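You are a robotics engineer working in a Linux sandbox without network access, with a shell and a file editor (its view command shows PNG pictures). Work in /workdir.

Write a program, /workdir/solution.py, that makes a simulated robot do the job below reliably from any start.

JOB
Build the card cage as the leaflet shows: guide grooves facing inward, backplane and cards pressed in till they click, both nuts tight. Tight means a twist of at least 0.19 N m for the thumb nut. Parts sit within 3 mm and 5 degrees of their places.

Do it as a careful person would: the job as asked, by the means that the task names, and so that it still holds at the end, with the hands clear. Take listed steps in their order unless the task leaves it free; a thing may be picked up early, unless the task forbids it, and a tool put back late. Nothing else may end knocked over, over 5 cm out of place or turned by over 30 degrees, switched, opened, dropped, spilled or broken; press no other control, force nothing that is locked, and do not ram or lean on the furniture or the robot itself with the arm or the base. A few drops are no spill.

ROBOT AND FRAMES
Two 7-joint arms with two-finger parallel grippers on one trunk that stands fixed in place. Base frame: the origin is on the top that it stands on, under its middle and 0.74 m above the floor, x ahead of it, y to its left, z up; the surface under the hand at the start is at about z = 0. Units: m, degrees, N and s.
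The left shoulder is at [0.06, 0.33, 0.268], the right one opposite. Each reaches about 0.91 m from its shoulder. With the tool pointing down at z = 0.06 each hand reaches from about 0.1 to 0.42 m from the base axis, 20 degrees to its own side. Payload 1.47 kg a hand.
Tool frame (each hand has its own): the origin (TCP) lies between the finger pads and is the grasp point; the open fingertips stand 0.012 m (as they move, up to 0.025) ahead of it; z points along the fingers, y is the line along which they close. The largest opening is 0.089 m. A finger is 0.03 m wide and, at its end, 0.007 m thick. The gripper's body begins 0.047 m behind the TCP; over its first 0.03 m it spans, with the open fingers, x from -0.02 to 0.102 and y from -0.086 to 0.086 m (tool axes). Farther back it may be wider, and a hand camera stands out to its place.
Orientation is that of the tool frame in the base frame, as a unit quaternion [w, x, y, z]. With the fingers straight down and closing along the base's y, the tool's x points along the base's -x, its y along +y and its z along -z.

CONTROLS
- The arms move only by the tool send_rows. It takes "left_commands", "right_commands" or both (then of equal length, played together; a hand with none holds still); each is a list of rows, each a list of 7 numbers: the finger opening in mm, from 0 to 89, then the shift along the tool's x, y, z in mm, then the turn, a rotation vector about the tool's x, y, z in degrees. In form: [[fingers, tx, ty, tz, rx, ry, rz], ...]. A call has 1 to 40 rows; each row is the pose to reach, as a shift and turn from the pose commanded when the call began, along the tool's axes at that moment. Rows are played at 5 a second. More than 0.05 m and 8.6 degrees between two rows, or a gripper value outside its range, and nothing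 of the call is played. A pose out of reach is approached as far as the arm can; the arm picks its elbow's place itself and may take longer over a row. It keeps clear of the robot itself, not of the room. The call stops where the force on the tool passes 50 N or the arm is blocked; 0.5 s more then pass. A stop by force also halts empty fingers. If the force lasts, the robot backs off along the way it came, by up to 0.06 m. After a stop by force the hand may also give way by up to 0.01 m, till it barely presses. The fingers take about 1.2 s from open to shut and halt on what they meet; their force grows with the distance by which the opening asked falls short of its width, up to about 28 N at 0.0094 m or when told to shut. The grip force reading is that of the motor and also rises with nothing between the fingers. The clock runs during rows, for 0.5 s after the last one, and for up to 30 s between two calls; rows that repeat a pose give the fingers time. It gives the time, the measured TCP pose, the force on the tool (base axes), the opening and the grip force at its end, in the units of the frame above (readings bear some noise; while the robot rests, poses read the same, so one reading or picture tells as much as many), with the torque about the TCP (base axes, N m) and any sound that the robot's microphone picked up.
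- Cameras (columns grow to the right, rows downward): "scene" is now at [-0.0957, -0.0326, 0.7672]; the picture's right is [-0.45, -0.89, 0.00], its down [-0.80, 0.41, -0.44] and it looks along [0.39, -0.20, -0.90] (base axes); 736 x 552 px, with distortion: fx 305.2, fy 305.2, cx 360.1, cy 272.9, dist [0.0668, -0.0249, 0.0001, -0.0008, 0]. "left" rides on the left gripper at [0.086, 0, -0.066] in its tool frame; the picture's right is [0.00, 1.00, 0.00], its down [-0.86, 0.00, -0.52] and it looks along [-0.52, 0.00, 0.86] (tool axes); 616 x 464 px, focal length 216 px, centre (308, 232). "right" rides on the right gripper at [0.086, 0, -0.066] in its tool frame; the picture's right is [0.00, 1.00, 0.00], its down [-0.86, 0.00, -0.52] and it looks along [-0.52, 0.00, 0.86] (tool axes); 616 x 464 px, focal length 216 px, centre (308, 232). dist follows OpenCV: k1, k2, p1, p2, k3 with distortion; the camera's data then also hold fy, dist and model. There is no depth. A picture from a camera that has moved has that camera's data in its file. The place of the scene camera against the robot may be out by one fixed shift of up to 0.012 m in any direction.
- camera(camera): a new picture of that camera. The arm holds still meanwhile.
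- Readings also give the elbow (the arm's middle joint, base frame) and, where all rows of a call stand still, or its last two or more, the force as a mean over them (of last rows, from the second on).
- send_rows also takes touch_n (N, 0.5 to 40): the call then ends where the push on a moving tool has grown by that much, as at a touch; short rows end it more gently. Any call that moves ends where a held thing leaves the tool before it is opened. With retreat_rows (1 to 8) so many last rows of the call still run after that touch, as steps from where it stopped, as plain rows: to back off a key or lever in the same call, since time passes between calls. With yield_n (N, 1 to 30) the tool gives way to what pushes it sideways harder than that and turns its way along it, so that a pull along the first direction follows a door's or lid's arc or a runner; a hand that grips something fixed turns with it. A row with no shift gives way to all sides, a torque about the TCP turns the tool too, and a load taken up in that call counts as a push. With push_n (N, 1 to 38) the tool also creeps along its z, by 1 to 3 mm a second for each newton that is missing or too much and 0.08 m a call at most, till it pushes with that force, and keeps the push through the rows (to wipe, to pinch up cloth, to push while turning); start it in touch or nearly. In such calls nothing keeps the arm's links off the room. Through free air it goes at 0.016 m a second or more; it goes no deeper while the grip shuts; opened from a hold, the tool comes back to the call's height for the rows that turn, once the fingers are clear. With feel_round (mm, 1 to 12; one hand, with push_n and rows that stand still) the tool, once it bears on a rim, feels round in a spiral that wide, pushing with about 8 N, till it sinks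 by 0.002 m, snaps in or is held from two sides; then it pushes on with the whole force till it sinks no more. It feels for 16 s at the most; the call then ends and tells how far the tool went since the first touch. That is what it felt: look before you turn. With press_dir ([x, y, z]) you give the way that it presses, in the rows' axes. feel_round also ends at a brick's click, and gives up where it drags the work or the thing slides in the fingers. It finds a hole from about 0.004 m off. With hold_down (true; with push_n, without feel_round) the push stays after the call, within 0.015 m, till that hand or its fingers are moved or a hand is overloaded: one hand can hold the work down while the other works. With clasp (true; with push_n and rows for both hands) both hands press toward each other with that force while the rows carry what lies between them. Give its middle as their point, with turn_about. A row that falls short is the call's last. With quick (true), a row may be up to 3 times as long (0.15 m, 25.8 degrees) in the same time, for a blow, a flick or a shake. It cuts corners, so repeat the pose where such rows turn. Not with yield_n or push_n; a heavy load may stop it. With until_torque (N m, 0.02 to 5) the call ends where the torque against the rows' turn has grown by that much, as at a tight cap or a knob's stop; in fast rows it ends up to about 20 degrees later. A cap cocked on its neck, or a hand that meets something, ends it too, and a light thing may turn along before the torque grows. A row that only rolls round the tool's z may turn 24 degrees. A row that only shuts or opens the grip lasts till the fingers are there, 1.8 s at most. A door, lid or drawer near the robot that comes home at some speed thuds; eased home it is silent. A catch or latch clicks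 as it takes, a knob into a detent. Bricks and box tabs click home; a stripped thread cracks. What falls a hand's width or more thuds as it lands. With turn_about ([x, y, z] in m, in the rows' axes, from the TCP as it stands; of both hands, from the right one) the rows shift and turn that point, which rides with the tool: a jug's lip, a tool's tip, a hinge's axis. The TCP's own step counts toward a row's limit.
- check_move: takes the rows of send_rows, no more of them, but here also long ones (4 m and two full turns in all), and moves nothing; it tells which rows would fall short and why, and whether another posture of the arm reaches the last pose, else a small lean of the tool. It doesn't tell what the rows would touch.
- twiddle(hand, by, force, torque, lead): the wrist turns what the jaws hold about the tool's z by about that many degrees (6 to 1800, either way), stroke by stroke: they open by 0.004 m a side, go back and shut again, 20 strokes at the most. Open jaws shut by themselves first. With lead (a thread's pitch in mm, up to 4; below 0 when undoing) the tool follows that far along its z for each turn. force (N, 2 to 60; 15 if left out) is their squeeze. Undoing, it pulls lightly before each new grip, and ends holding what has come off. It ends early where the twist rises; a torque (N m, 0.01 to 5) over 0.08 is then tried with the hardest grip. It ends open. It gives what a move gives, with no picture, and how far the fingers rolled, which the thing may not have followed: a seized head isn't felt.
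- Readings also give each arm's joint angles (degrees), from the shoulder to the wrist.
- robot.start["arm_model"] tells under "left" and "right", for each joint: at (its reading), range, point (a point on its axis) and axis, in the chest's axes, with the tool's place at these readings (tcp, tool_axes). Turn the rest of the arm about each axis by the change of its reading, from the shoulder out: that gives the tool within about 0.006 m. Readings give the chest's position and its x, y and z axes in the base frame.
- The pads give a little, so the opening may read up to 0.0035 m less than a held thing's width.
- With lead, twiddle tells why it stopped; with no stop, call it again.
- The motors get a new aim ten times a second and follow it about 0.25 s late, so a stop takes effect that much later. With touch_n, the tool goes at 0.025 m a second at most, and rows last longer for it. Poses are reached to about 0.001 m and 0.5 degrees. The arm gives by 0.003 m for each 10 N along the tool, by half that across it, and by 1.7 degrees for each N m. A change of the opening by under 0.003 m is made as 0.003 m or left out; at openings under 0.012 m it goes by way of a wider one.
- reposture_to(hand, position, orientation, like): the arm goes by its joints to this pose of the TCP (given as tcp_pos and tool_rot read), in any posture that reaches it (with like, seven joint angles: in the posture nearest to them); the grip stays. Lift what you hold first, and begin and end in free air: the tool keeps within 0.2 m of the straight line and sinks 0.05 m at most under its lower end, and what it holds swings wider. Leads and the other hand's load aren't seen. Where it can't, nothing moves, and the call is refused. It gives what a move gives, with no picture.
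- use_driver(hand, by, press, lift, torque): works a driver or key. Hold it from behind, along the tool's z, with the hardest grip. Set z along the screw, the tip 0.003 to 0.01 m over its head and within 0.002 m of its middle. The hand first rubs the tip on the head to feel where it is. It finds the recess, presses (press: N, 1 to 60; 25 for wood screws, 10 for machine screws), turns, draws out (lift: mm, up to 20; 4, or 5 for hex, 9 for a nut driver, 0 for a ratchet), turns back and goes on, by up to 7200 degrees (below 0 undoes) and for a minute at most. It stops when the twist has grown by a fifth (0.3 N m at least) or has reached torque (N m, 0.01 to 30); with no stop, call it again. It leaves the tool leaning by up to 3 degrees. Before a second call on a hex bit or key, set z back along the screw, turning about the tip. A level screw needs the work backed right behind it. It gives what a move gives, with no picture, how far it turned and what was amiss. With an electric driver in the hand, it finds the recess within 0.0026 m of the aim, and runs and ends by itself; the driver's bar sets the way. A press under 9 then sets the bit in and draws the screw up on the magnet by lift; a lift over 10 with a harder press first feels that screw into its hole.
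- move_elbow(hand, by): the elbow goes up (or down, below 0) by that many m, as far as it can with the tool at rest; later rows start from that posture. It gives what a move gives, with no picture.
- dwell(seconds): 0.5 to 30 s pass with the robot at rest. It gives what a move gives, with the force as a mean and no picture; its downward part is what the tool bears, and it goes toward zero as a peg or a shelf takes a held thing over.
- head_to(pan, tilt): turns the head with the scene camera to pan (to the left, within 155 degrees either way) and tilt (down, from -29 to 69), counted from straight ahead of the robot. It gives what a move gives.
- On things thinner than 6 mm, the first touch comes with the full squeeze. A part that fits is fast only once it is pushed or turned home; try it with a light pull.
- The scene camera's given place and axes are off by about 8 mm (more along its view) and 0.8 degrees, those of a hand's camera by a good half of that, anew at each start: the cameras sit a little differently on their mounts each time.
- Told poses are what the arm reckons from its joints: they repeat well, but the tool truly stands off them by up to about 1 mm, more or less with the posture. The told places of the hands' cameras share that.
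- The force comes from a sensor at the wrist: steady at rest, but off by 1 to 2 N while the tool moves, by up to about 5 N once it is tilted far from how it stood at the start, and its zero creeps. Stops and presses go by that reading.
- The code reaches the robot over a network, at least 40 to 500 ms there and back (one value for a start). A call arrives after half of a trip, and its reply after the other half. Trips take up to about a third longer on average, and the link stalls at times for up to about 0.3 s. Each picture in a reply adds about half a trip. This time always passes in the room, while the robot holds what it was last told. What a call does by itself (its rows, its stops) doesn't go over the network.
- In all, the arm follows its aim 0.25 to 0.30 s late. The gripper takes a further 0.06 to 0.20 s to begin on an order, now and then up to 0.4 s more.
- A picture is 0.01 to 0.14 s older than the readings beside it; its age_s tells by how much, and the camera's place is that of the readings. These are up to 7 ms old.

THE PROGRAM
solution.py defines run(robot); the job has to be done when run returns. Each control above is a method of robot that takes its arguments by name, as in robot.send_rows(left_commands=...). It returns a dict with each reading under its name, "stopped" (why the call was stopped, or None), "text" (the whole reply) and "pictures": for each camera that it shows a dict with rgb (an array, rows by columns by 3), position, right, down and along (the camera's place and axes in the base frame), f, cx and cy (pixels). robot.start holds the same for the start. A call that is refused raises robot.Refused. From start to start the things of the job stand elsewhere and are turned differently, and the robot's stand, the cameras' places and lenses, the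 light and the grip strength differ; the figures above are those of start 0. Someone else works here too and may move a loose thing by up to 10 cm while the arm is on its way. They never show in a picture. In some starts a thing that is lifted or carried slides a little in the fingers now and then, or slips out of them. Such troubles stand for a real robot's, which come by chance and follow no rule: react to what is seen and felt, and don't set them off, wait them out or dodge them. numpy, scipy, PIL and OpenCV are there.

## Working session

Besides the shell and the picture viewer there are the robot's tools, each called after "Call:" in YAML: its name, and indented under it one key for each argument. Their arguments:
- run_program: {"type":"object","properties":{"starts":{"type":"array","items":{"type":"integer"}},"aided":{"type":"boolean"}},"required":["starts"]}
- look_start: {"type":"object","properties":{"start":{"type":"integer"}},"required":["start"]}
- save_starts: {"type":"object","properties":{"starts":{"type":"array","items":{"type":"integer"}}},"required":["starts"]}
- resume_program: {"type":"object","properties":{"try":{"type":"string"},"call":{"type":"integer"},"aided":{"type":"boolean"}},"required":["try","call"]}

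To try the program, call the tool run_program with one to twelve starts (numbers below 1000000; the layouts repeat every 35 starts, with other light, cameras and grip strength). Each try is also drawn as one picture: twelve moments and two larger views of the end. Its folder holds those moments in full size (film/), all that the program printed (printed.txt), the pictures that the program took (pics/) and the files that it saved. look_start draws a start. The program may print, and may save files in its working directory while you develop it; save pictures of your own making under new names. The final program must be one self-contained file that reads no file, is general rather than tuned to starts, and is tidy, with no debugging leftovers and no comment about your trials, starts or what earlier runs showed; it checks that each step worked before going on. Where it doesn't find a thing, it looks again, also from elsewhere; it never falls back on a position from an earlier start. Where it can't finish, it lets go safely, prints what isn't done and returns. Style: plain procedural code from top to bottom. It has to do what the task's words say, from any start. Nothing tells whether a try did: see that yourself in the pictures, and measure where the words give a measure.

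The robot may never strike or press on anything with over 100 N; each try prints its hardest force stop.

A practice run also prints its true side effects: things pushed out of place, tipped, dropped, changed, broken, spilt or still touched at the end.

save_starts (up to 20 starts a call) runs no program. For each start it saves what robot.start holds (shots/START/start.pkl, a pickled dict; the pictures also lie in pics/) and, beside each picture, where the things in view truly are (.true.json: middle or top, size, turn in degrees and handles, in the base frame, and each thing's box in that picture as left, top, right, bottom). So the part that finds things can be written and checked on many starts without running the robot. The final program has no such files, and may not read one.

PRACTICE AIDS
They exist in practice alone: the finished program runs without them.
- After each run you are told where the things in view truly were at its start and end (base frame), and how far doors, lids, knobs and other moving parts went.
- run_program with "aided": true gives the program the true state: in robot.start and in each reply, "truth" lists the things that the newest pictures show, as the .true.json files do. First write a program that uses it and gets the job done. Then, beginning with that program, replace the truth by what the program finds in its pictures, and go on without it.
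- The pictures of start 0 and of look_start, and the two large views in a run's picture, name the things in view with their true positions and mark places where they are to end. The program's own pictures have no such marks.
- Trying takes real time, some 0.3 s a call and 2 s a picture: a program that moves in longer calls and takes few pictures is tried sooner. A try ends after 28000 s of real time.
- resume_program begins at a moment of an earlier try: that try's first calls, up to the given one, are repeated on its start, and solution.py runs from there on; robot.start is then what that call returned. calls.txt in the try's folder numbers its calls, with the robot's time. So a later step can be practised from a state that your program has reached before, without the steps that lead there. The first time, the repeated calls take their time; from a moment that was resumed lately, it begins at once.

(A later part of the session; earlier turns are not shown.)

```bash
cd /workdir && cat src/a_geom.py src/b_shape.py
```

```text
import cv2
import numpy as np
from scipy.optimize import linear_sum_assignment
from scipy.spatial.transform import Rotation

HANDS = ('left', 'right')


# ---------------------------------------------------------------- frames (mm, degrees, 4 x 4 poses)

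def pose(x=0.0, y=0.0, z=0.0, rx=0.0, ry=0.0, rz=0.0):
    """The pose with this shift and this rotation vector."""
    T = np.eye(4)
    T[:3, :3] = cv2.Rodrigues(np.radians([rx, ry, rz], dtype=float))[0]
    T[:3, 3] = x, y, z
    return T


def twist(T):
    """Shift and rotation vector of a pose: the inverse of pose()."""
    return np.r_[T[:3, 3], np.degrees(Rotation.from_matrix(T[:3, :3]).as_rotvec())]


def inv(T):
    U = np.eye(4)
    U[:3, :3] = T[:3, :3].T
    U[:3, 3] = -T[:3, :3].T @ T[:3, 3]
    return U


def carry(T, points):
    return np.asarray(points, float) @ T[:3, :3].T + T[:3, 3]


def moved(T, shift):
    """The pose shifted along the base axes."""
    U = T.copy()
    U[:3, 3] += shift
    return U


def wrap(angle):
    return (angle + 180.0) % 360.0 - 180.0


def yaw_of(T):
    return np.degrees(np.arctan2(T[1, 0] - T[0, 1], T[0, 0] + T[1, 1]))


def unit(v):
    return v / (np.linalg.norm(v, axis=-1, keepdims=True) + 1e-12)


def downward(x, y, z, heading, lean=0.0):
    """Tool pointing down, its camera looking toward the heading; lean swings the fingers toward it."""
    return pose(x, y, z, rz=heading) @ pose(ry=180.0 - lean)


# ---------------------------------------------------------------- shapes
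# A shape has edges, which are fitted to pictures; boxes, which hide edges and must not be run into; and spots
# of colour, by which it is found. An edge is (start, end, normal of its face, shade, radius): shade +1 or -1
# tells that its face is the brighter or the darker side; with a radius it is a flank of a rod about that line.

def polygon(corners, shade=0):
    corners = np.array(corners, float)
    normal = unit(np.cross(corners, np.roll(corners, -1, 0)).sum(0))
    return [(a, b, normal, shade, 0.0) for a, b in zip(corners, np.roll(corners, -1, 0))]


def patch(axis, side, level, u0, u1, v0, v1, shade=0):
    """A rectangle square to an axis and facing to one side of it."""
    corners = [np.roll([level, u, v], axis) for u, v in ((u0, v0), (u1, v0), (u1, v1), (u0, v1))]
    return polygon(corners[::side], shade)


def lid(x, y, z, width, depth, shade=0):
    return patch(2, 1, z, x - width / 2, x + width / 2, y - depth / 2, y + depth / 2, shade)


def disc(x, y, z, radius, shade=0):
    angles = np.linspace(0, 2 * np.pi, 17)[:-1]
    return polygon([(x + 1.02 * radius * np.cos(a), y + 1.02 * radius * np.sin(a), z) for a in angles], shade)


def rod(x, y, z0, z1, radius, shade=0):
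    return [(np.array([x, y, z0]), np.array([x, y, z1]), np.zeros(3), shade * s, radius * s) for s in (1, -1)]


def box(x, y, z0, z1, width, depth):
    return np.array([[x - width / 2, y - depth / 2, z0], [x + width / 2, y + depth / 2, z1]])


def outline(block, shade=0):
    """The edges of a box, each to be used only where it stands against the background."""
    edges = []
    for axis in range(3):
        u, v = (axis + 1) % 3, (axis + 2) % 3
        for side, level in ((-1, block[0, axis]), (1, block[1, axis])):
            edges += [edge[:4] + (np.nan,) for edge in patch(axis, side, level, *block[:, u], *block[:, v], shade)]
    return edges


def spots(colour, z, xs, ys):
    return colour, z, np.array([(x, y) for x in xs for y in ys], float)


def surround(width, depth):
    """Spots of bare mat round a footprint."""
    xs, ys = np.linspace(-width / 2, width / 2, 9), np.linspace(-depth / 2, depth / 2, 5)
    return 'mat', 3, np.array([(x, y) for x in xs for y in ys if x in xs[[0, -1]] or y in ys[[0, -1]]])


def shape(edges, boxes, colours=(), step=2.5):
    rows = []
    for a, b, normal, shade, radius in edges:
        count = max(1, int(np.linalg.norm(b - a) / step + 0.37))
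        rows += [np.r_[a + (b - a) * (k + 0.5) / count, unit(b - a), normal, shade, radius] for k in range(count)]
    return {'edges': np.array(rows).reshape(-1, 11), 'boxes': np.array(boxes, float), 'colours': colours}


# ---------------------------------------------------------------- the things of the kit
# Each has its origin under its middle. The front of the cage, with the colour marks, is toward -y.

COLOURS = ('red', 'green', 'blue', 'yellow')
SLOTS = (-60, -20, 20, 60)
RACK_SLOTS = (-66, -22, 22, 66)
CONNECTORS = ((-16, 38), (-6, 34), (9, 36), (19, 30))
STUDS = ((-104, 30), (104, 30))


def cage_shape():
    floor = box(0, 0, 0, 6.4, 230, 135.2)
    edges, boxes = [edge for edge in lid(0, 0, 6.4, 224, 135.2) if edge[0][1] == edge[1][1]], [floor]
    for x, y in ((0, 0), (84, 20), (-84, 20), (40, 28), (40, -28), (-40, 28), (-40, -28)):
        edges += disc(x, y, 14, 4, 1)
    for x in SLOTS:
        for y in (-52, 52):
            edges += lid(x, y, 28.5, 20, 18, 1) + lid(x, y, 27, 15, 13, -1)
            boxes.append(box(x, y, 6.4, 26.5, 20, 18))
    for x, y in STUDS:
        side = np.sign(x)
        wall, post = box(113.6 * side, 0, 0, 82.5, 2.8, 135.2), box(x, y, 6.4, 101.3, 14, 14)
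        edges += outline(wall) + lid(x, y, 101.3, 14, 14) + rod(x, y, 105, 125, 3, 1) + disc(x, y, 128, 2.4, 1)
        for vent in range(-50, 11, 10):
            edges += patch(0, -side, 112.2 * side, vent - 2, vent + 2, 29.5, 69, -1)
            edges += patch(0, side, 115 * side, vent - 2, vent + 2, 29.5, 69, -1)
        boxes += [wall, post, box(x, y, 101.3, 127, 4, 4)]
    return shape(edges, boxes, [spots('steel', 3, range(-70, 71, 20), (-16, 16)), spots('black', 26, SLOTS, (-52, 52)),
                                spots('steel', 26, (-40, 0, 40), (-50, 50)), surround(270, 190)])


def board_shape():
    plate = box(0, 0, 0, 2, 184, 78)
    edges, boxes = outline(plate, -1) + disc(84, -20, 2, 3.2) + disc(-84, -20, 2, 3.2), [plate]
    for x, (y, length) in zip(SLOTS, CONNECTORS):
        boxes.append(box(x, y, 2, 15.3, 12, length))
        edges += outline(boxes[-1], 1) + lid(x, y, 13.8, 2.4, length - 5.4, -1) + lid(x + 12, -34, 2.4, 7.3, 7.3, 1)
    light = np.array([(x + dx, y + dy) for x, (y, _) in zip(SLOTS, CONNECTORS) for dx in (-3, 3) for dy in (-10, 0, 10)])
    return shape(edges, boxes, [spots('black', 3, (-84, -40, 0, 40, 84), (-22, 0, 22)), ('white', 13, light),
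                                surround(210, 104)])


def holder_shape():
    plate = box(0, 0, 0, 4, 190, 80)
    boxes = [plate] + [box(x, y, 4, 15.5, 20, 18) for x in SLOTS for y in (-26, 26)]
    return shape(outline(plate, -1) + disc(89, 0, 4.5, 2.8, 1) + disc(-89, 0, 4.5, 2.8, 1), boxes,
                 [spots('black', 3, range(-80, 81, 20), (-30, 0, 30)), spots('white', 88, SLOTS, (-26, 26)),
                  surround(220, 110)])


def guide_shape():
    body = box(0, 0, 0, 88, 14, 12)
    return shape(outline(body, 1), [body], step=2.0)


def rack_shape():
    plate = box(0, 0, 0, 4, 203, 117)
    boxes = [plate] + [box(x, 0, 4, 28, 9, 107) for x in RACK_SLOTS]
    return shape(outline(plate, -1) + disc(96, 0, 4.5, 2.8, 1) + disc(-96, 0, 4.5, 2.8, 1), boxes,
                 [spots('vivid', 99, RACK_SLOTS, (-10, 0, 10)), spots('vivid', 88, RACK_SLOTS, (-40,)),
                  spots('steel', 88, RACK_SLOTS, (34, 42)), surround(240, 150)])


def card_shape():
    boxes = [box(0, 0, 9, 78.5, 1.6, 100), box(0, 0, 78.5, 81.4, 19.5, 107), box(0, 0, 81.4, 97, 12.4, 33.5)]
    return shape(outline(boxes[0]) + outline(boxes[1]) + outline(boxes[2]) + lid(0, -40, 81.4, 14, 16), boxes, step=2.0)


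def bar_shape():
    body = box(0, 0, 0, 12, 16, 228)
    return shape(outline(body, -1) + disc(0, 104, 12, 3.7) + disc(0, -104, 12, 3.7), [body],
                 [spots('black', 13, (0,), range(-90, 91, 10)), spots('mat', 3, (-26, 26), range(-100, 101, 20)),
                  spots('black', 13, (-4, 0, 4), (-110, -96, 96, 110)), spots('mat', 13, (-8, 0, 8), (-128, 128))])


def nut_shape():
    return shape(disc(0, 0, 14, 12.5) + disc(0, 0, 14, 3.25, -1) + rod(0, 0, 1, 13, 12.5), [box(0, 0, 0, 13.8, 17, 17)],
                 [spots('yellow', 13, (-5, 5), (-5, 5)), surround(50, 50)], step=1.5)


def easel_shape():
    """The foot of the leaflet, from the middle of its front edge."""
    foot = box(0, 94, 0, 5, 420, 188)
    ends = [spots(colour, 3, [side * x], (6, 12)) for side in (1, -1) for colour, x in (('white', 200), ('mat', 226))]
    return shape(outline(foot), [foot],
                 [spots('white', 3, range(-190, 191, 20), (12,)), spots('mat', 3, range(-190, 191, 20), (-14,))] + ends)


def sheet_shape():
    sheet = box(0, 150, -3, 0, 420, 300)
    return shape(outline(sheet), [sheet], step=5.0)


def round_boxes(z0, z1, radius):
    return [box(0, 0, z0, z1, a * radius, b * radius) for a, b in ((2, 0.7), (1.55, 1.55), (0.7, 2))]


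def fingers_shape(gap):
    """The finger pads as they show in a picture, in the tool frame."""
    tip = fingertip(gap) - 0.9
    pads = [box(0, side * (gap / 2 + 3.5), tip - 35, tip, 29.4, 6.6) for side in (1, -1)]
    edges = [(a, b, *rest) for pad in pads for a, b, *rest in outline(pad, -1)
             if min(a[2], b[2]) == tip or (a[2] != b[2] and a[0] < 0)]
    return shape(edges, pads, step=1.0)


def gripper_boxes(gap):
    """Camera, body, upper links, and for each finger its pad, knuckle and lower link, in the tool frame."""
    tip, half = fingertip(gap), gap / 2
    boxes = [box(70, 0, -100, -47, 64, 44), box(0, 0, -150, -47, 76, 104), box(0, 0, -77, -40, 36, 104 + 0.76 * gap)]
    for side in (1, -1):
        boxes += [box(0, side * (half + 3.5), tip - 37, tip, 30, 7), box(0, side * (half + 10), tip - 55, tip - 30, 32, 20),
                  box(0, side * (half + 19), tip - 72, tip - 50, 32, 30)]
    return np.array(boxes)
```

```bash
cd /workdir && cat src/c_arm.py src/d_see.py
```

```text
# ---------------------------------------------------------------- the arms

SHOULDER = {'left': np.array([60.0, 330.0, 268.0]), 'right': np.array([60.0, -330.0, 268.0])}
MIRROR = {'left': np.array([-1, 1, -1, 1, -1, 1, -1]), 'right': np.ones(7)}
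UPPER_ARM, FOREARM, WRIST = np.array([52.5, 0, 293]), np.array([-77.5, 0, 342.5]), np.array([-76, 0, 246.8])
JOINT_RANGE = np.array([[-150, -108, -100, 34, -85, -60, -166], [150, 115, 100, 179.8, 85, 150, 166]])


def turns(axis, angles):
    """Rotation matrices about the y (1) or z (2) axis; the angles are in radians."""
    R = np.zeros(np.shape(angles) + (3, 3))
    u, v = (axis + 1) % 3, (axis + 2) % 3
    R[..., axis, axis] = 1
    R[..., u, u] = R[..., v, v] = np.cos(angles)
    R[..., v, u] = np.sin(angles)
    R[..., u, v] = -np.sin(angles)
    return R


def tool_at(hand, joints):
    q = np.radians(joints * MIRROR[hand])
    upper = turns(2, q[0]) @ turns(1, q[1]) @ turns(2, q[2])
    fore = upper @ turns(1, q[3])
    wrist = fore @ turns(2, q[4]) @ turns(1, q[5])
    T = np.eye(4)
    T[:3, :3] = wrist @ turns(2, q[6] + np.pi)
    T[:3, 3] = SHOULDER[hand] + upper @ UPPER_ARM + fore @ FOREARM + wrist @ WRIST
    return T


def postures(hand, T, rolls):
    """The joint angles that give the pose for each angle of the last joint, and how awkward each is."""
    wrist = T[:3, :3] @ turns(2, -np.radians(rolls) - np.pi)
    span = T[:3, 3] - wrist @ WRIST - SHOULDER[hand]
    a, b = np.linalg.norm(UPPER_ARM), np.linalg.norm(FOREARM)
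    with np.errstate(invalid='ignore', divide='ignore'):
        q4 = np.arccos(((span ** 2).sum(1) - a * a - b * b) / (2 * a * b))
        q4 += np.arcsin(UPPER_ARM[0] / a) - np.arcsin(FOREARM[0] / b)
        bent = turns(1, -q4) @ UPPER_ARM + FOREARM
        seen = np.einsum('nij,ni->nj', wrist, span)
        q5 = np.arcsin(-seen[:, 1] / bent[:, 0])
    q6 = np.arctan2(bent[:, 0] * np.cos(q5), bent[:, 2]) - np.arctan2(seen[:, 0], seen[:, 2])
    upper = wrist @ turns(1, -q6) @ turns(2, -q5) @ turns(1, -q4)
    side = np.where(upper[:, 2, 0] > 0, -1, 1)
    q1 = np.arctan2(side * upper[:, 1, 2], side * upper[:, 0, 2])
    q2 = side * np.arccos(np.clip(upper[:, 2, 2], -1, 1))
    q3 = np.arctan2(side * upper[:, 2, 1], -side * upper[:, 2, 0])
    q = np.c_[wrap(np.degrees(np.c_[q1, q2, q3, q4, q5, q6])), rolls]
    fine = ((q >= JOINT_RANGE[0]) & (q <= JOINT_RANGE[1])).all(1)
    return q * MIRROR[hand], np.where(fine, abs(q[:, 2]) + 0.5 * abs(q[:, 4]), np.inf)


def posture(hand, T):
    """The elbow-up posture that holds the tool at the pose, or None."""
    rolls = np.arange(JOINT_RANGE[0, 6], JOINT_RANGE[1, 6] + 1, 2.0)
    q, awkward = postures(hand, T, rolls)
    if np.isfinite(awkward.min()):
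        q, awkward = postures(hand, T, rolls[awkward.argmin()] + np.linspace(-2, 2, 81))
    return q[awkward.argmin()] if awkward.min() < 100 else None


def bearing(hand, T):
    """Distance and direction of a pose from the arm's own column."""
    x, y = T[:2, 3] - SHOULDER[hand][:2]
    return np.hypot(x, y), np.degrees(np.arctan2(y, x))


def upright(hand, distance, direction, height, roll=0.0):
    """Tool down at that distance and direction from the column; with no roll the camera looks at the column."""
    x, y = SHOULDER[hand][:2] + distance * np.array([np.cos(np.radians(direction)), np.sin(np.radians(direction))])
    return downward(x, y, height, direction + 180 + roll)


def fingertip(gap):
    """How far the fingertips stand ahead of the tool's origin."""
    return np.sqrt(55.0 ** 2 - (gap / 2 - 8.95) ** 2) - 30.04


# ---------------------------------------------------------------- what is known of the room
# Each thing has a shape and a pose; the pose counts from what it rides on: the bench (None), a thing or a hand.

state = {}
things = {}


def put(name, T, base=None):
    """Notes that the thing is at this pose of the base frame and from now on rides on the base."""
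    things[name].update(base=base, pose=inv(where(base)) @ T)


def where(name):
    if name is None:
        return np.eye(4)
    if name in HANDS:
        return state['tool'][name]
    return where(things[name]['base']) @ things[name]['pose']


def family(name):
    """The thing and all that rides on it."""
    return [name] + [member for other in things if things[other]['base'] == name for member in family(other)]


def blocks(T, boxes):
    """Boxes given in a frame, as the poses of their middles and their half sizes."""
    frames = np.repeat(T[None], len(boxes), 0)
    frames[:, :3, 3] = carry(T, boxes.mean(1))
    return frames, (boxes[:, 1] - boxes[:, 0]) / 2


def joined(parts):
    parts = list(parts) + [(np.zeros((0, 4, 4)), np.zeros((0, 3)))]
    return np.concatenate([part[0] for part in parts]), np.concatenate([part[1] for part in parts])


def solids(names):
    return joined(blocks(where(name), things[name]['shape']['boxes']) for name in names)


def overlap(ours, theirs, margin):
    """Whether any of our blocks comes nearer than the margin to any of theirs (by separating axes)."""
    (A, a), (B, b) = ours, theirs
    span = B[None, :, :3, 3] - A[:, None, :3, 3]
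    extent = np.einsum('nij,nj->ni', abs(A[:, :3, :3]), a)[:, None] + np.einsum('nij,nj->ni', abs(B[:, :3, :3]), b)
    i, j = np.nonzero((abs(span) < extent + margin).all(2))
    U, V = A[i, :3, :3].transpose(0, 2, 1), B[j, :3, :3].transpose(0, 2, 1)
    axes = np.concatenate([U, V, unit(np.cross(U[:, :, None], V[:, None] + 1e-6)).reshape(-1, 9, 3)], 1)
    gaps = abs(np.einsum('nki,ni->nk', axes, span[i, j]))
    for W, half in ((U, a[i]), (V, b[j])):
        gaps -= np.einsum('nkm,nm->nk', abs(np.einsum('nki,nmi->nkm', axes, W)), half)
    return bool((gaps.max(1) < margin).any())


# ---------------------------------------------------------------- pictures

MOUNT = pose(86.45, 0, -66.1, ry=-31.147) @ pose(rz=90)


def slopes_of(rgb):
    smooth = cv2.GaussianBlur(rgb.astype(np.float32), (0, 0), 0.6)
    return [cv2.Scharr(smooth, -1, dx, 1 - dx, scale=1 / 32) for dx in (1, 0)]


def make_view(hand, picture, gap):
    camera = np.eye(4)
    camera[:3, :3] = Rotation.from_matrix(np.array([picture[k] for k in ('right', 'down', 'along')]).T).as_matrix()
    camera[:3, 3] = np.array(picture['position']) * 1000
    return {'hand': hand, 'camera': camera, 'tool': camera @ inv(MOUNT), 'gap': gap, 'rgb': picture['rgb'],
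            'slopes': slopes_of(picture['rgb']), 'f': picture['f'], 'centre': np.array([picture['cx'], picture['cy']]) - 0.5}


def eye(view):
    """The camera's true pose: the told one, corrected for how it sits on its mount."""
    return view['camera'] @ state['mount'][view['hand']]


def project(view, X):
    return X[..., :2] / np.maximum(X[..., 2:], 1.0) * view['f'] + view['centre']


def in_picture(view, pixels, margin):
    return (pixels > margin).all(-1) & (pixels < np.array(view['rgb'].shape[1::-1]) - 1 - margin).all(-1)


def hidden(origin, points, frames, halves):
    """Which sight lines from the origin to the points pass through one of the blocks."""
    start = np.einsum('bi,bij->bj', origin - frames[:, :3, 3], frames[:, :3, :3]).astype(np.float32)
    near, far = 0.0, 1.0
    for k in range(3):
        ray = ((points - origin) @ frames[:, :3, k].T).astype(np.float32) + 1e-6
        a, b = (-halves[:, k] - start[:, k]).astype(np.float32) / ray, (halves[:, k] - start[:, k]).astype(np.float32) / ray
        near, far = np.maximum(near, np.minimum(a, b)), np.minimum(far, np.maximum(a, b))
    return (near < far).any(1)


def visible_edges(name, view):
    """The edge samples of a thing and its riders that the view should show, in the thing's frame."""
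    members, T, origin = family(name), where(name), eye(view)[:3, 3]
    rows = []
    for member in members:
        U, edges = where(member), things[member]['shape']['edges']
        rows.append(np.c_[carry(U, edges[:, :3]), edges[:, 3:6] @ U[:3, :3].T, edges[:, 6:9] @ U[:3, :3].T, edges[:, 9:]])
    point, along, normal, shade, radius = np.split(np.concatenate(rows), [3, 6, 9, 10], axis=1)
    sight = unit(origin - point)
    point = point + np.nan_to_num(radius) * unit(np.cross(along, sight))
    seen = ((normal * sight).sum(1) > 0.1) | ~normal.any(1)
    seen &= ~np.isnan(radius[:, 0]) | ((np.cross(along, normal) * sight).sum(1) < 0.1)
    seen &= (abs((along * sight).sum(1)) < 0.97) & in_picture(view, project(view, carry(inv(eye(view)), point)), 4)
    seen = np.flatnonzero(seen & ((point - origin) @ eye(view)[:3, 2] > 25))
    own, others = solids(members), solids(other for other in things if other not in members)
    screens = [(own[0], own[1] - 0.2)]
    if name != 'fingers':
        screens += [(others[0], others[1] + 1.0), blocks(view['tool'], gripper_boxes(view['gap'])[1:])]
    seen = seen[~hidden(origin, point[seen] + 1.5 * sight[seen], *joined(screens))]
    return carry(inv(T), point[seen]), along[seen] @ T[:3, :3], shade[seen, 0]


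def trace(view, T, samples, reach):
    """Looks across each sample for edges in the picture.

    Returns their weights and offsets (pixels), and how the offsets change with the thing's and the camera's pose.
    """
    point, along, shade = samples
    U = inv(eye(view)) @ T
    X = carry(U, point)
    pixel = project(view, X)
    tangent = unit(project(view, X + along @ U[:3, :3].T) - pixel)
    across = np.c_[tangent[:, 1], -tangent[:, 0]]
    steps = np.arange(-2 * reach - 1, 2 * reach + 2) / 2
    at = (pixel[:, None] + steps[:, None] * across[:, None]).astype(np.float32)
    gx, gy = (cv2.remap(slope, at, None, cv2.INTER_CUBIC) for slope in view['slopes'])
    rise = gx * across[:, None, :1] + gy * across[:, None, 1:]
    strength = np.sqrt((rise ** 2).mean(2))
    a, b, c = strength[:, :-2], strength[:, 1:-1], strength[:, 2:]
    square = ((rise ** 2).sum(2) > 0.8 * (gx ** 2 + gy ** 2).sum(2)) & (rise.sum(2) * shade[:, None] >= 0)
    weight = np.where((b >= a) & (b > c) & (b > 2) & square[:, 1:-1], b / (b + 5), 0)
    offset = steps[1:-1] + 0.25 * (a - c) / np.minimum(a - 2 * b + c, -1e-3)
    g = np.c_[across * view['f'], -(across * (pixel - view['centre'])).sum(1)] / X[:, 2:]
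    h = g @ U[:3, :3]
    return weight, offset, np.c_[h, np.radians(np.cross(point, h))], -np.c_[g, np.radians(np.cross(X, g))]


def fit(pairs, spreads, mount_spread=(0,) * 6, search=True):
    """Moves things, and the camera on its mount, till their edges lie on those in the pictures.

    pairs lists (thing, view); spreads gives for each thing how unsure its six freedoms are, in its own axes.
    Returns the share of the edge samples that were matched.
    """
    names, hand = list(spreads), pairs[0][1]['hand']
    spread = np.r_[np.ravel([spreads[name] for name in names]), mount_spread] + 1e-4
    total, chance = np.zeros(len(spread)), np.random.default_rng(0)
    for stage, width in enumerate((1.0, 0.35) * search + (0, 0, 0, 0)):
        if stage in (0, 2):
            samples = [visible_edges(name, view) for name, view in pairs]
        weights, offsets, slopes, reach = [], [], [], 24 if width else 4
        for (name, view), some in zip(pairs, samples):
            if len(some[0]):
                weight, offset, by_thing, by_mount = trace(view, where(name), some, reach)
                slope = np.zeros((len(weight), len(spread)))
                slope[:, 6 * names.index(name):][:, :6], slope[:, -6:] = by_thing, by_mount
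                weights.append(weight), offsets.append(offset), slopes.append(slope)
        if sum(map(len, weights)) < 12:
            return 0.0
        weight, offset, slope = np.concatenate(weights), np.concatenate(offsets), np.concatenate(slopes)
        if width:
            step = best_shift(weight, slope, spread * width, chance)
        else:
            scale = (1.5, 1.0, 0.7, 0.6)[stage - 2 * search]
            weight = weight / (1 + (offset / scale) ** 2) ** 2
            nearest = np.arange(len(weight)), weight.argmax(1)
            weight, offset = weight[nearest], offset[nearest]
            normal = slope.T @ (slope * weight[:, None]) + np.diag(spread ** -2)
            step = np.linalg.solve(normal, slope.T @ (weight * offset) - total / spread ** 2)
        total += step
        for k, name in enumerate(names):
            things[name]['pose'] = things[name]['pose'] @ pose(*step[6 * k:6 * k + 6])
        state['mount'][hand] = state['mount'][hand] @ pose(*step[-6:])
    return float(np.mean((weight > 0) & (abs(offset - slope @ step) < 0.9)))


def best_shift(weight, slope, spread, chance):
    """Of many random changes of pose, the one that lays most samples on edges."""
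    some = chance.permutation(len(weight))[:600]
    weight, slope = weight[some], slope[some]
    shifts = chance.normal(size=(3000, len(spread))) * spread * chance.uniform(0.3, 1.3, (3000, 1))
    blur = 1.2 + 0.3 * np.sqrt((slope ** 2 @ spread ** 2).mean())
    cells = np.arange(weight.shape[1])
    merit = np.minimum(weight @ np.exp(-0.5 * ((cells[:, None] - cells) / blur) ** 2), 0.8)
    cell = np.clip(np.rint(2 * shifts @ slope.T).astype(int) + len(cells) // 2, 0, len(cells) - 1)
    return shifts[merit[np.arange(len(some)), cell].sum(1).argmax()]
```

```bash
cd /workdir && cat src/e_find.py src/f_world.py src/g_plan.py
```

```text
# ---------------------------------------------------------------- finding things by their colours
# Ranges of brightness, warmth and greenness, as logarithms against the colour of the mat.

PAINT = {'mat': ((-0.6, -0.14, -0.08), (0.35, 0.15, 0.08)), 'black': ((-4, -0.1, -0.2), (-0.55, 0.8, 0.12)),
         'steel': ((-0.7, 0.18, -0.1), (0.7, 0.52, 0.06)), 'white': ((-0.1, 0.3, -0.1), (1.2, 0.8, 0.1)),
         'red': ((-1.0, 0.9, -1.5), (0.5, 4, -0.2)), 'green': ((-0.9, -0.3, 0.25), (0.4, 0.6, 1.5)),
         'blue': ((-0.8, -2.5, -0.4), (0.5, -0.25, 0.1)), 'yellow': ((-0.7, 0.85, 0.08), (0.7, 4, 1.2))}
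CELL = 4.0
MAP_CORNER, MAP_SIZE = np.array([-100, -700]), (200, 350)
CORNERS = np.array([(x, y, z) for x in (-1, 1) for y in (-1, 1) for z in (-1, 1)], float)


def painted(view, colour):
    """Where the picture has that colour, as ones and zeros."""
    if 'tones' not in view:
        rgb = cv2.GaussianBlur(view['rgb'].astype(np.float32), (0, 0), 0.7) + 6
        upper = rgb[:260:4, ::4].reshape(-1, 3)
        blueness = upper[:, 2] / upper[:, 0]
        low, high = np.percentile(blueness, [78, 95])
        r, g, b = cv2.split(np.log(rgb / np.median(upper[(blueness >= low) & (blueness <= high)], 0)))
        view['tones'] = cv2.merge([(r + g + b) / 3, r - b, g - (r + b) / 2])
    ranges = [PAINT[c] for c in (COLOURS if colour == 'vivid' else [colour])]
    return np.max([cv2.inRange(view['tones'], np.array(low), np.array(high)) for low, high in ranges], 0) / np.float32(255)


def outlook(view, screens):
    """How well each pixel shows the bench: best straight down, not at all behind the gripper or the screens."""
    E = eye(view)
    rows, columns = np.indices(view['rgb'].shape[:2], np.float32)
    x, y = (columns - view['centre'][0]) / view['f'], (rows - view['centre'][1]) / view['f']
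    steep = -(E[2, 0] * x + E[2, 1] * y + E[2, 2]) / np.sqrt(1 + x * x + y * y)
    weight = (np.maximum(steep, 0) ** 2 * (400 / E[2, 3]) ** 2).astype(np.float32)
    for frame, half in zip(*joined([screens, blocks(view['tool'], gripper_boxes(view['gap'])[1:])])):
        X = carry(inv(E) @ frame, CORNERS * half)
        cuts = [a + (b - a) * (10 - a[2]) / (b[2] - a[2]) for a in X[X[:, 2] < 10] for b in X[X[:, 2] > 10]]
        if (X[:, 2] > 10).any():
            pixels = project(view, np.array([*X[X[:, 2] > 10], *cuts]))
            cv2.fillConvexPoly(weight, cv2.convexHull(np.rint(pixels).astype(np.int32)), 0)
    return weight


def colour_maps(views, wanted, corner, size, screens):
    """Plans of the bench, one for each (colour, height): the share of the views that show the colour there."""
    shown, seen = np.full((2, len(wanted), size[1], size[0]), 0.03, np.float32)
    shown *= 0.2
    for view in views:
        weight, U = outlook(view, screens), inv(eye(view))
        K = np.array([[view['f'], 0, view['centre'][0]], [0, view['f'], view['centre'][1]], [0, 0, 1]])
        for k, (colour, z) in enumerate(wanted):
            H = K @ U[:3] @ np.array([[CELL, 0, corner[0]], [0, CELL, corner[1]], [0, 0, z], [0, 0, 1]])
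            for plan, picture in ((shown[k], weight * painted(view, colour)), (seen[k], weight)):
                plan += cv2.warpPerspective(picture, H, tuple(size), flags=cv2.INTER_LINEAR | cv2.WARP_INVERSE_MAP)
    return shown / seen


def likely_places(name, views, middle, reach):
    """The free poses on the bench, within reach (x, y) of the middle, at which the thing's colours fit best."""
    groups = things[name]['shape']['colours']
    frames, halves = solids(other for other in things if other not in family(name))
    border = int(max(np.linalg.norm(points, axis=1).max() for _, _, points in groups) / CELL) + 2
    half = np.ceil(np.array(reach) / CELL).astype(int)
    corner = np.array(middle) - (half + border) * CELL
    maps = colour_maps(views, [group[:2] for group in groups], corner, 2 * (half + border) + 1, (frames, halves + 4))
    yaws = np.arange(0, things[name]['symmetry'], 5.0)
    score = np.ones((len(yaws), 2 * half[1] + 1, 2 * half[0] + 1), np.float32)
    for plan, (_, _, points) in zip(maps, groups):
        for layer, yaw in zip(score, yaws):
            cells = np.rint(points @ pose(rz=yaw)[:2, :2].T / CELL).astype(int) + border
            layer *= sum(plan[j:j + layer.shape[0], i:i + layer.shape[1]] for i, j in cells) / len(cells)
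    places = []
    for _ in range(8):
        k, j, i = np.unravel_index(score.argmax(), score.shape)
        match, T = score[k, j, i] ** (1 / len(groups)), pose(*corner + CELL * (np.array([i, j]) + border), rz=yaws[k])
        if match > 0.55 and not overlap(blocks(T, things[name]['shape']['boxes'][:1]), (frames, halves), -4):
            places.append((match, T))
        score[abs(wrap(yaws - yaws[k])) < 30, max(j - 7, 0):j + 8, max(i - 7, 0):i + 8] = 0
    return [place for place in places[:5] if place[0] > 0.85 * places[0][0]]


def clearest(name, views, count):
    """The views that show most of the thing, all from one hand."""
    def worth(view):
        return len(visible_edges(name, view)[0]) / np.linalg.norm(where(name)[:3, 3] - view['camera'][:3, 3]) ** 2
    views = sorted(views, key=worth, reverse=True)
    return [view for view in views if view['hand'] == views[0]['hand']][:count]


def find(name, views, middle=(300, 0), reach=(560, 920), least=0.5):
    """Searches the views for the thing and leaves it at the best place; tells whether it is really there."""
    before, results = things[name]['pose'], [(0.0, 0.0, None)]
    for colour_match, T in likely_places(name, views, middle, reach):
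        put(name, T)
        pairs = [(name, view) for view in clearest(name, views, 3)]
        fit(pairs, {name: (6, 6, 0, 0, 0, 2.5)})
        results.append((colour_match, fit(pairs, {name: (2, 2, 1.5, 0.3, 0.3, 1)}), where(name)))
        _log('   cand', name, twist(where(name))[[0, 1, 5]], round(colour_match, 2), round(results[-1][1], 2))
    _, edge_match, T = max(results, key=lambda result: result[0] + result[1])
    things[name]['pose'] = T if edge_match > least else before
    return edge_match > least


GUIDES = [f'guide {k + 1}' for k in range(8)]
CARDS = [f'{colour} card' for colour in COLOURS]
NUTS = ['first nut', 'second nut']
NOWHERE = pose(z=-5000)


def list_things():
    def add(name, its_shape, T=NOWHERE, base=None, symmetry=360):
        things[name] = {'shape': its_shape, 'pose': T, 'base': base, 'symmetry': symmetry, 'tried': []}

    things.clear()
    add('trunk', shape([], round_boxes(0, 62, 52) + [box(-22, 0, 60, 132, 216, 70), box(-55, 0, 132, 800, 150, 70)]), pose())
    for hand in HANDS:
        add(hand + ' column', shape([], round_boxes(0, 330, 66)), pose(*SHOULDER[hand][:2]))
    add('leaflet', easel_shape())
    add('sheet', sheet_shape(), pose(z=4, rx=60), 'leaflet')
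    add('rack', rack_shape())
    for name, x in zip(CARDS, RACK_SLOTS):
        add(name, card_shape(), pose(x, 0, 4), 'rack')
    add('holder', holder_shape(), symmetry=180)
    for k, name in enumerate(GUIDES):
        add(name, guide_shape(), pose(rz=180 * (k // 4)) @ pose(SLOTS[k % 4], 26, 4), 'holder')
    add('cage', cage_shape())
    add('backplane', board_shape())
    add('bar', bar_shape(), symmetry=180)
    for name in NUTS:
        add(name, nut_shape(), symmetry=1)


def calibrate(views, names):
    """Finds how a camera sits on its mount, from the fingers and from things that it saw from several sides.

    The fingers stand out dark when the brightest of all the pictures is taken at each pixel.
    """
    fingers = {**views[0], 'slopes': slopes_of(np.max([view['rgb'] for view in views], 0))}
    things['fingers'] = {'shape': fingers_shape(fingers['gap']), 'pose': fingers['tool'], 'base': None}
    spreads = {'fingers': (0,) * 6, **{name: (3, 3, 1, 0.2, 0.2, 1.5) for name in names}}
    pairs = [('fingers', fingers)] + [(name, view) for name in names for view in views]
    for name in names:
        fit([(name, view) for view in clearest(name, views, 3)], {name: (2, 2, 1.5, 0, 0, 0.7)})
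    for shift in (6, 3, 1):
        turn = 0.4 if names else 0
        match = fit(pairs, spreads, (shift, shift, shift, turn, turn, turn + 0.1), search=not names)
    del things['fingers']
    return match


# ---------------------------------------------------------------- choosing grips and ways
# For each kind of part, where it can be held: the place of the fingertips (x, y, z), the heading of the hand,
# the part's width there, and what speaks against that grip.

HOLDS = {'backplane': [(x, y, 3.6, 90, 12.2, 2 if abs(x) < 40 else 45) for x, (y, _) in zip(SLOTS, CONNECTORS)],
         'guide': [(0, 0, 67, 90, 14, 0), (0, 0, 67, 0, 12, 12)],
         'card': [(0, 0, 83.6, 90, 12.6, 0), (0, 0, 83.6, 0, 33.5, 25)],
         'bar': [(0, y, 3.5, 90, 16, abs(y) / 2) for y in (0, -40, 40, -82, 82)],
         'nut': [(0, 0, 3, 90, 24.8, 0)]}
LEANS = (0, -10, 10, -20, 20, -30, 30, -45, -55)
CLEARANCE = 14.0
CRUISE = 150.0
BERTH = {'trunk': 4, 'leaflet': 10, 'sheet': 10}


def kind(name):
    return next(word for word in name.split() if word in HOLDS)


def load_of(hand):
    return next((name for name in things if things[name]['base'] == hand), None)


def obstacles(*ignored):
    """All that a hand must keep clear of."""
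    parts = [blocks(pose(), box(0, 0, -50, 0, 4000, 4000)[None])]
    for name in things:
        if name not in ignored and 'column' not in name:
            frames, halves = solids([name])
            parts.append((frames, halves + BERTH.get(name, 0)))
    return joined(parts)


def hand_blocks(gap, name=None, grip=None):
    """The gripper, with some room round all but its pads, and the part in that grip, in the tool frame."""
    frames, halves = blocks(pose(), gripper_boxes(gap))
    parts = [(frames, halves + np.array([5, 5, 3, 0, 2, 2, 0, 2, 2])[:, None])]
    return joined(parts + ([blocks(inv(grip), things[name]['shape']['boxes'])] if name else []))


def raised(T, hand_parts, floor=CRUISE):
    """The pose lifted till all of the hand and its load is above the floor."""
    frames = T @ hand_parts[0]
    lowest = (frames[:, 2, 3] - (abs(frames[:, 2, :3]) * hand_parts[1]).sum(1)).min()
    return moved(T, (0, 0, max(floor - lowest, 0)))


def meets_column(hand, T, parts):
    """Whether the hand's parts come too near a column; that of the other arm has its bulky joints on top."""
    frames, heights, wrist = T @ parts[0], np.arange(0, 340, 12.0), carry(T, (0, 0, -200))
    for side in HANDS:
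        if side != hand and np.linalg.norm(wrist[:2] - SHOULDER[side][:2]) < 192:
            return True
        axis = np.c_[np.tile(SHOULDER[side][:2], (len(heights), 1)), heights]
        inside = np.einsum('nki,nij->nkj', axis - frames[:, None, :3, 3], frames[:, :3, :3])
        distance = np.linalg.norm(np.maximum(abs(inside) - parts[1][:, None], 0), axis=2)
        if (distance < np.where((heights > 150) & (side != hand), 118, 72)).any():
            return True
    return False


def strain(hand, T, gap, room, name=None, grip=None):
    """How hard it is for the arm to come straight down to the pose; infinite where it can't."""
    gripper, loaded = hand_blocks(gap), hand_blocks(gap, name, grip)
    top, worst = raised(T, loaded), 0.0
    for share in (0, 1, 0.25, 0.5, 0.75):
        U = moved(T, share * (top[:3, 3] - T[:3, 3]))
        joints = posture(hand, U)
        if joints is None or meets_column(hand, U, gripper):
            return np.inf
        if overlap((U @ gripper[0], gripper[1]), room, 0.8 + 6 * (share == 1)):
            return np.inf
        distance = bearing(hand, U)[0]
        worst = max(worst, abs(joints[2]) / 3 + abs(joints[6]) / 30 + max(270 - distance, distance - 560, 0) / 10)
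    return worst


def grips_of(name):
    """The tool poses in the part's frame by which it can be held: (cost, pose, width), the easiest first."""
    grips = []
    for x, y, z, heading, width, cost in HOLDS[kind(name)]:
        for lean in LEANS:
            for turn in (0, 180):
                G = downward(x, y, 0, heading + turn, lean) @ pose(np.clip(-0.3 * lean, -9, 9), 0, -fingertip(width))
                corners = carry(G, [(side * 15, 0, fingertip(width)) for side in (1, -1)])
                grips.append((cost + abs(lean), moved(G, (0, 0, z - corners[:, 2].min())), width))
    return sorted(grips, key=lambda grip: grip[0])


def alike(name, T):
    """The poses in which the part lies just as at T."""
    return [T @ pose(rz=turn) for turn in range(0, 360, max(things[name]['symmetry'], 30))]


def plan(name, goals, lift=0.0):
    """The easiest way to bring the part to one of the goals; its cost is infinite if there is none.

    lift is how far above the goal the hand lets go. A grip that was tried before counts as harder.
    """
    room, best = obstacles(name), {'cost': np.inf}
    for number, (cost, grip, width) in enumerate(grips_of(name)):
        if cost > best['cost']:
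            break
        opening = width + CLEARANCE
        for hand in HANDS:
            take, T = min(((strain(hand, T @ grip, opening, room, name, grip), T) for T in alike(name, where(name))),
                          key=lambda choice: choice[0])
            for goal in goals if take < np.inf else []:
                give = strain(hand, moved(goal @ grip, (0, 0, lift)), opening, room, name, grip)
                total = cost + take + give + 6 * (hand in state['parked']) + 12 * things[name]['tried'].count((hand, number))
                if total < best['cost']:
                    best = dict(cost=total, hand=hand, start=T, goal=goal, grip=grip, width=width, number=number)
    return best


def is_bare(T, boxes):
    """Whether the first look round showed nothing but mat under and about the boxes at this pose."""
    xs, ys, _ = np.linspace(boxes[:, 0].min(0) - 15, boxes[:, 1].max(0) + 15, 11).T
    i, j = np.rint((carry(T, [(x, y, 0) for x in xs for y in ys])[:, :2] - MAP_CORNER) / CELL).astype(int).T
    return state['mat'][j, i].min() > 0.45


def plan_relay(name, goals, lift):
    """A way to lay the part down on a bare spot of the mat from which it can go on to the goals."""
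    before, boxes = dict(things[name]), things[name]['shape']['boxes']
    room = solids(other for other in things if other != name)
    stops = [pose(x, y, 0, rz=turn) for x in range(130, 471, 30) for y in range(-420, 421, 30)
             for turn in range(0, min(things[name]['symmetry'], 180), 45)]
    stops = [T for T in stops if is_bare(T, boxes) and not overlap(blocks(T, boxes), room, 22)]
    stops.sort(key=lambda T: max(bearing(hand, T)[0] for hand in HANDS) + np.linalg.norm(T[:2, 3] - (330, 0)))
    choices = []
    for T in stops[:30]:
        first = plan(name, alike(name, T) + [T @ pose(rz=180)])
        if first['cost'] < np.inf:
            put(name, first['goal'])
            choices.append({**first, 'cost': first['cost'] + plan(name, goals, lift)['cost'] + 30, 'relay': True})
            things[name].update(before)
        if sum(choice['cost'] < np.inf for choice in choices) == 3:
            break
    return min(choices + [{'cost': np.inf}], key=lambda choice: choice['cost'])


def seats(name):
    """The poses in the cage's frame at which a part may end."""
    if name == 'backplane':
        return [pose(z=14)]
    if name == 'bar':
        return [pose(0, 30, 103, rz=turn) for turn in (90, -90)]
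    if name in CARDS:
        return [pose(SLOTS[CARDS.index(name)], 0, 21)]
    if name in NUTS:
        return alike(name, pose(*STUDS[NUTS.index(name)], 115))
    count = sum(things[guide]['base'] == 'cage' for guide in GUIDES if guide != name)
    return [pose(rz=180 * (count // 4)) @ pose(SLOTS[count % 4], 52, 9)]
```

```bash
cd /workdir && cat src/h_move.py src/i_know.py
```

```text
# ---------------------------------------------------------------- moving the arms
# Whatever goes amiss raises a RuntimeError, upon which the step is tried anew.

SIDE = {'left': 1, 'right': -1}
HIGH = 330.0


def reading(hand):
    T = np.eye(4)
    T[:3, :3] = Rotation.from_quat(np.roll(state['reply'][hand + '_tool_rot'], -1)).as_matrix()
    T[:3, 3] = np.array(state['reply'][hand + '_tcp_pos']) * 1000
    return T


def sensed(hand, what):
    return np.array(state['reply'][f'{hand}_{what}'], float)


def gap_of(hand):
    return 1000 * float(sensed(hand, 'finger_gap'))


def aim_of(hand):
    return state['aim'][hand]


def note_reply(reply):
    state['reply'] = reply
    state['clicks'] += 'snap' in reply['text']
    for hand in HANDS:
        state['tool'][hand] = reading(hand)


def use(control, **arguments):
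    """Uses a control that moves the robot; returns why it was stopped, or ''."""
    try:
        note_reply(getattr(state['robot'], control)(**arguments))
    except state['robot'].Refused as refusal:
        raise RuntimeError(f'{control} was refused: {refusal}')
    return state['reply']['stopped'] or ''


def look(hand):
    """A picture from the hand's camera, whose told place is freed of its mean offset from the arm's readings."""
    view = make_view(hand, state['robot'].camera(camera=hand)['pictures'][hand], gap_of(hand))
    state['offsets'][hand].append(reading(hand)[:3, 3] - view['tool'][:3, 3])
    for key in ('camera', 'tool'):
        view[key] = moved(view[key], np.mean(state['offsets'][hand][-12:], 0))
    state['tool'][hand] = view['tool']
    return view


def move(hand, *way, gap=None, rests=0, turn=8.0, touch=None):
    """Takes the tool along straight lines through these poses; tells whether a touch (N) stopped it."""
    state['gap'][hand] = state['gap'][hand] if gap is None else gap
    start = state['aim'][hand]
    path = [start]
    for T in way:
        corner, change = path[-1], twist(inv(path[-1]) @ T)
        count = int(max(np.linalg.norm(change[:3]) / 45, np.linalg.norm(change[3:]) / turn)) + 1
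        path += [corner @ pose(*change * (k + 1) / count) for k in range(count)]
    rows = [[float(state['gap'][hand]), *twist(inv(start) @ T).tolist()] for T in path[len(way) > 0:] + path[-1:] * rests]
    stop = use('send_rows', **{hand + '_commands': rows}, **({'touch_n': touch} if touch else {}))
    short = 'out of reach' in state['reply']['text']
    state['aim'][hand] = reading(hand) if stop or short else path[-1]
    if short or (stop and not (touch and 'changed' in stop)):
        raise RuntimeError(stop or f'the {hand} arm does not reach')
    return bool(stop)


def swing(hand, T):
    """Takes the tool to the pose by the arm's joints."""
    joints = posture(hand, T)
    if joints is None:
        raise RuntimeError(f'the {hand} arm does not reach')
    stop = use('reposture_to', hand=hand, position=(T[:3, 3] / 1000).tolist(), like=joints.tolist(),
               orientation=np.roll(Rotation.from_matrix(T[:3, :3]).as_quat(), 1).tolist())
    state['aim'][hand] = reading(hand) if stop else T
    if stop:
        raise RuntimeError(stop)


def loaded_hand(hand):
    name = load_of(hand)
    return hand_blocks(gap_of(hand), name, name and inv(things[name]['pose']))


def rise(hand, gap=None):
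    """Lifts the hand straight up, gently at first, to where it can travel."""
    start = aim_of(hand)
    height = raised(start, loaded_hand(hand))[2, 3] - start[2, 3]
    if height > 1 or gap is not None:
        move(hand, *[moved(start, (0, 0, z)) for z in (4, 12, 26) if z < height], moved(start, (0, 0, height)), gap=gap)


def is_passable(hand, way):
    parts, room, joints = loaded_hand(hand), obstacles(load_of(hand)), sensed(hand, 'joint angles')
    for T in way:
        start, joints = joints, posture(hand, T)
        if joints is None:
            return False
        for share in np.linspace(0, 1, 3 + int(abs(joints - start).max() / 4))[1:-1]:
            U = tool_at(hand, start + share * (joints - start))
            if overlap((U @ parts[0], parts[1]), room, 5) or meets_column(hand, U, parts):
                return False
    return True


def travel(hand, T):
    """Brings the hand through free air to the pose: directly, or else over higher ground."""
    start = aim_of(hand)
    if np.linalg.norm(twist(inv(start) @ T)) < 15:
        move(hand, T, rests=1)
        return
    above = [upright(hand, np.clip(bearing(hand, U)[0], 260, 420), bearing(hand, U)[1], HIGH + 40) for U in (start, T)]
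    ways = [[T]] + [[moved(U, (0, 0, z)) for U in (start, T)] + [T] for z in (40, 90)]
    ways += [[above[0], T], [above[1], T], above + [T]]
    for U in next((way for way in ways if is_passable(hand, way)), ways[-1]):
        swing(hand, U)


def park(hand):
    """Draws the arm in and puts it away on its own side."""
    travel(hand, upright(hand, 210, bearing(hand, aim_of(hand))[1], HIGH))
    swing(hand, upright(hand, 210, 105 * SIDE[hand], HIGH))
    swing(hand, upright(hand, 380, 105 * SIDE[hand], HIGH))
    state['parked'].add(hand)


def go(hand, T):
    """Brings the hand to the pose, with the other arm out of its way."""
    for other in HANDS:
        if other != hand and other not in state['parked']:
            park(other)
    if hand in state['parked']:
        swing(hand, upright(hand, 210, 105 * SIDE[hand], HIGH))
        swing(hand, upright(hand, 210, bearing(hand, T)[1], HIGH))
        state['parked'].remove(hand)
    travel(hand, T)


# ---------------------------------------------------------------- keeping track of things

def is_known(name):
    return where(name)[2, 3] > NOWHERE[2, 3] / 2


def is_near(A, B, shift, turn):
    change = twist(inv(A) @ B)
    return np.linalg.norm(change[:3]) < shift and np.linalg.norm(change[3:]) < turn


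def name_cards(views):
    """Tells the cards in the rack apart by the colours of their handles."""
    corner = where('rack')[:2, 3] - 25 * CELL
    maps = colour_maps(views, [(colour, 99) for colour in COLOURS], corner, (51, 51), joined([]))
    handles = carry(where('rack'), [(x, y, 0) for x in RACK_SLOTS for y in (-10, 0, 10)])
    i, j = np.rint((handles[:, :2] - corner) / CELL).astype(int).T
    for name, slot in zip(CARDS, linear_sum_assignment(-maps[:, j, i].reshape(4, 4, 3).sum(2))[1]):
        things[name]['pose'] = pose(RACK_SLOTS[slot], 0, 4)


def look_round(hand, distance, direction, rolls):
    views = []
    for roll in rolls:
        go(hand, upright(hand, distance, direction, HIGH, roll))
        views.append(look(hand))
    return views


def seek(names, views=()):
    """Looks down from above the places that are known till the things are found."""
    views = list(views)
    places = [where(other) for other in [*names, 'rack', 'holder', 'cage'] if is_known(other)]
    for name in names:
        put(name, NOWHERE)
    for T in places + [upright(hand, 300, direction, 0) for hand in HANDS for direction in (0, -70 * SIDE[hand])]:
        hand = min(HANDS, key=lambda side: bearing(side, T)[0] + 100 * (side in state['parked']))
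        distance, direction = bearing(hand, T)
        views += look_round(hand, np.clip(distance, 250, 520), direction, (-120, 0, 120))
        if all([is_known(name) or find(name, views[-9:]) for name in names]):
            return views
    raise RuntimeError('not found: ' + ', '.join(name for name in names if not is_known(name)))


def survey():
    """Looks round with each hand, learns how its camera sits, and finds all the things."""
    views = {}
    for hand in HANDS[::-1]:
        views[hand] = look_round(hand, 300, -37 * SIDE[hand], range(-150, 151, 60))
        calibrate(views[hand], [])
    both = views['left'] + views['right']
    found = [name for name in ('rack', 'holder', 'cage', 'backplane') if find(name, both, least=0.3)]
    for hand in HANDS:
        calibrate(views[hand], found)
    for name in found:
        put(name, NOWHERE)
    missing = [name for name in ('rack', 'holder', 'cage', 'backplane', 'leaflet', 'bar', *NUTS) if not find(name, both)]
    _log('survey: missing', missing, 'mounts', [twist(state['mount'][hand]) for hand in HANDS])
    missing = [name for name in missing if name != 'leaflet']
    both = seek(missing, both) if missing else both
    name_cards(both)
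    state['mat'] = colour_maps(both, [('mat', 1)], MAP_CORNER, MAP_SIZE, solids(things))[0]


def refit(name, view, shift):
    """Corrects the place of a thing that stands on the bench, known to about that shift; returns the match."""
    T = where(name)
    put(name, pose(*T[:2, 3], 0, rz=yaw_of(T)))
    match = fit([(name, view)], {name: (shift, shift, 0.8, 0, 0, 0.4 * shift)}, search=shift > 2)
    _log('   refit', name, round(match, 2), twist(inv(T) @ where(name)), _error(name))
    if match < 0.5:
        put(name, T)
    return match


def refit_rider(name, view, spreads):
    """Corrects the pose of a part against the thing in which it stands; returns the match."""
    T = where(name)
    match = fit([(name, view)], {name: spreads}, search=max(spreads) > 2)
    _log('   rider', name, round(match, 2), twist(inv(T) @ where(name)), _error(name))
    return match


def refit_load(hand, view):
    """Corrects how the part sits in the hand: it can slide and tip between the pads."""
    name, results = load_of(hand), []
    start = where(name)
    for slide in (0.7, 4, 9):
        things['pads'] = {'shape': shape([], np.zeros((0, 2, 3))), 'pose': pose(z=15), 'base': hand}
        put(name, start, 'pads')
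        if slide > 1:
            fit([('pads', view)], {'pads': (0.6 * slide, 0.3, slide, 0.2, slide, 0.2)})
        results.append((fit([('pads', view)], {'pads': (0.7, 0.3, 0.7, 0.2, 0.7, 0.2)}, search=False), where(name)))
        _log('   load', name, round(results[-1][0], 2), twist(pose(z=-15) @ things['pads']['pose']), _error(name))
        if results[-1][0] > 0.75:
            break
    match, T = max(results, key=lambda result: result[0] + 0.04 * (result is results[0]))
    put(name, T, hand)
    del things['pads']
    return match


def is_in_place(name, view):
    """Looks whether a loose thing still lies where it was; if it does not, finds where it has gone."""
    T = where(name)
    if (name == 'bar' or refit(name, view, 4) < 0.55) and not find(name, [view], T[:2, 3], (130, 130)):
        if refit(name, view, 4) < 0.5:
            rise(view['hand'])
            seek([name])
            return False
    step = things[name]['symmetry']
    put(name, where(name) @ pose(rz=step * round(wrap(yaw_of(T) - yaw_of(where(name))) / step)))
    return is_near(T, where(name), 10, 6)
```

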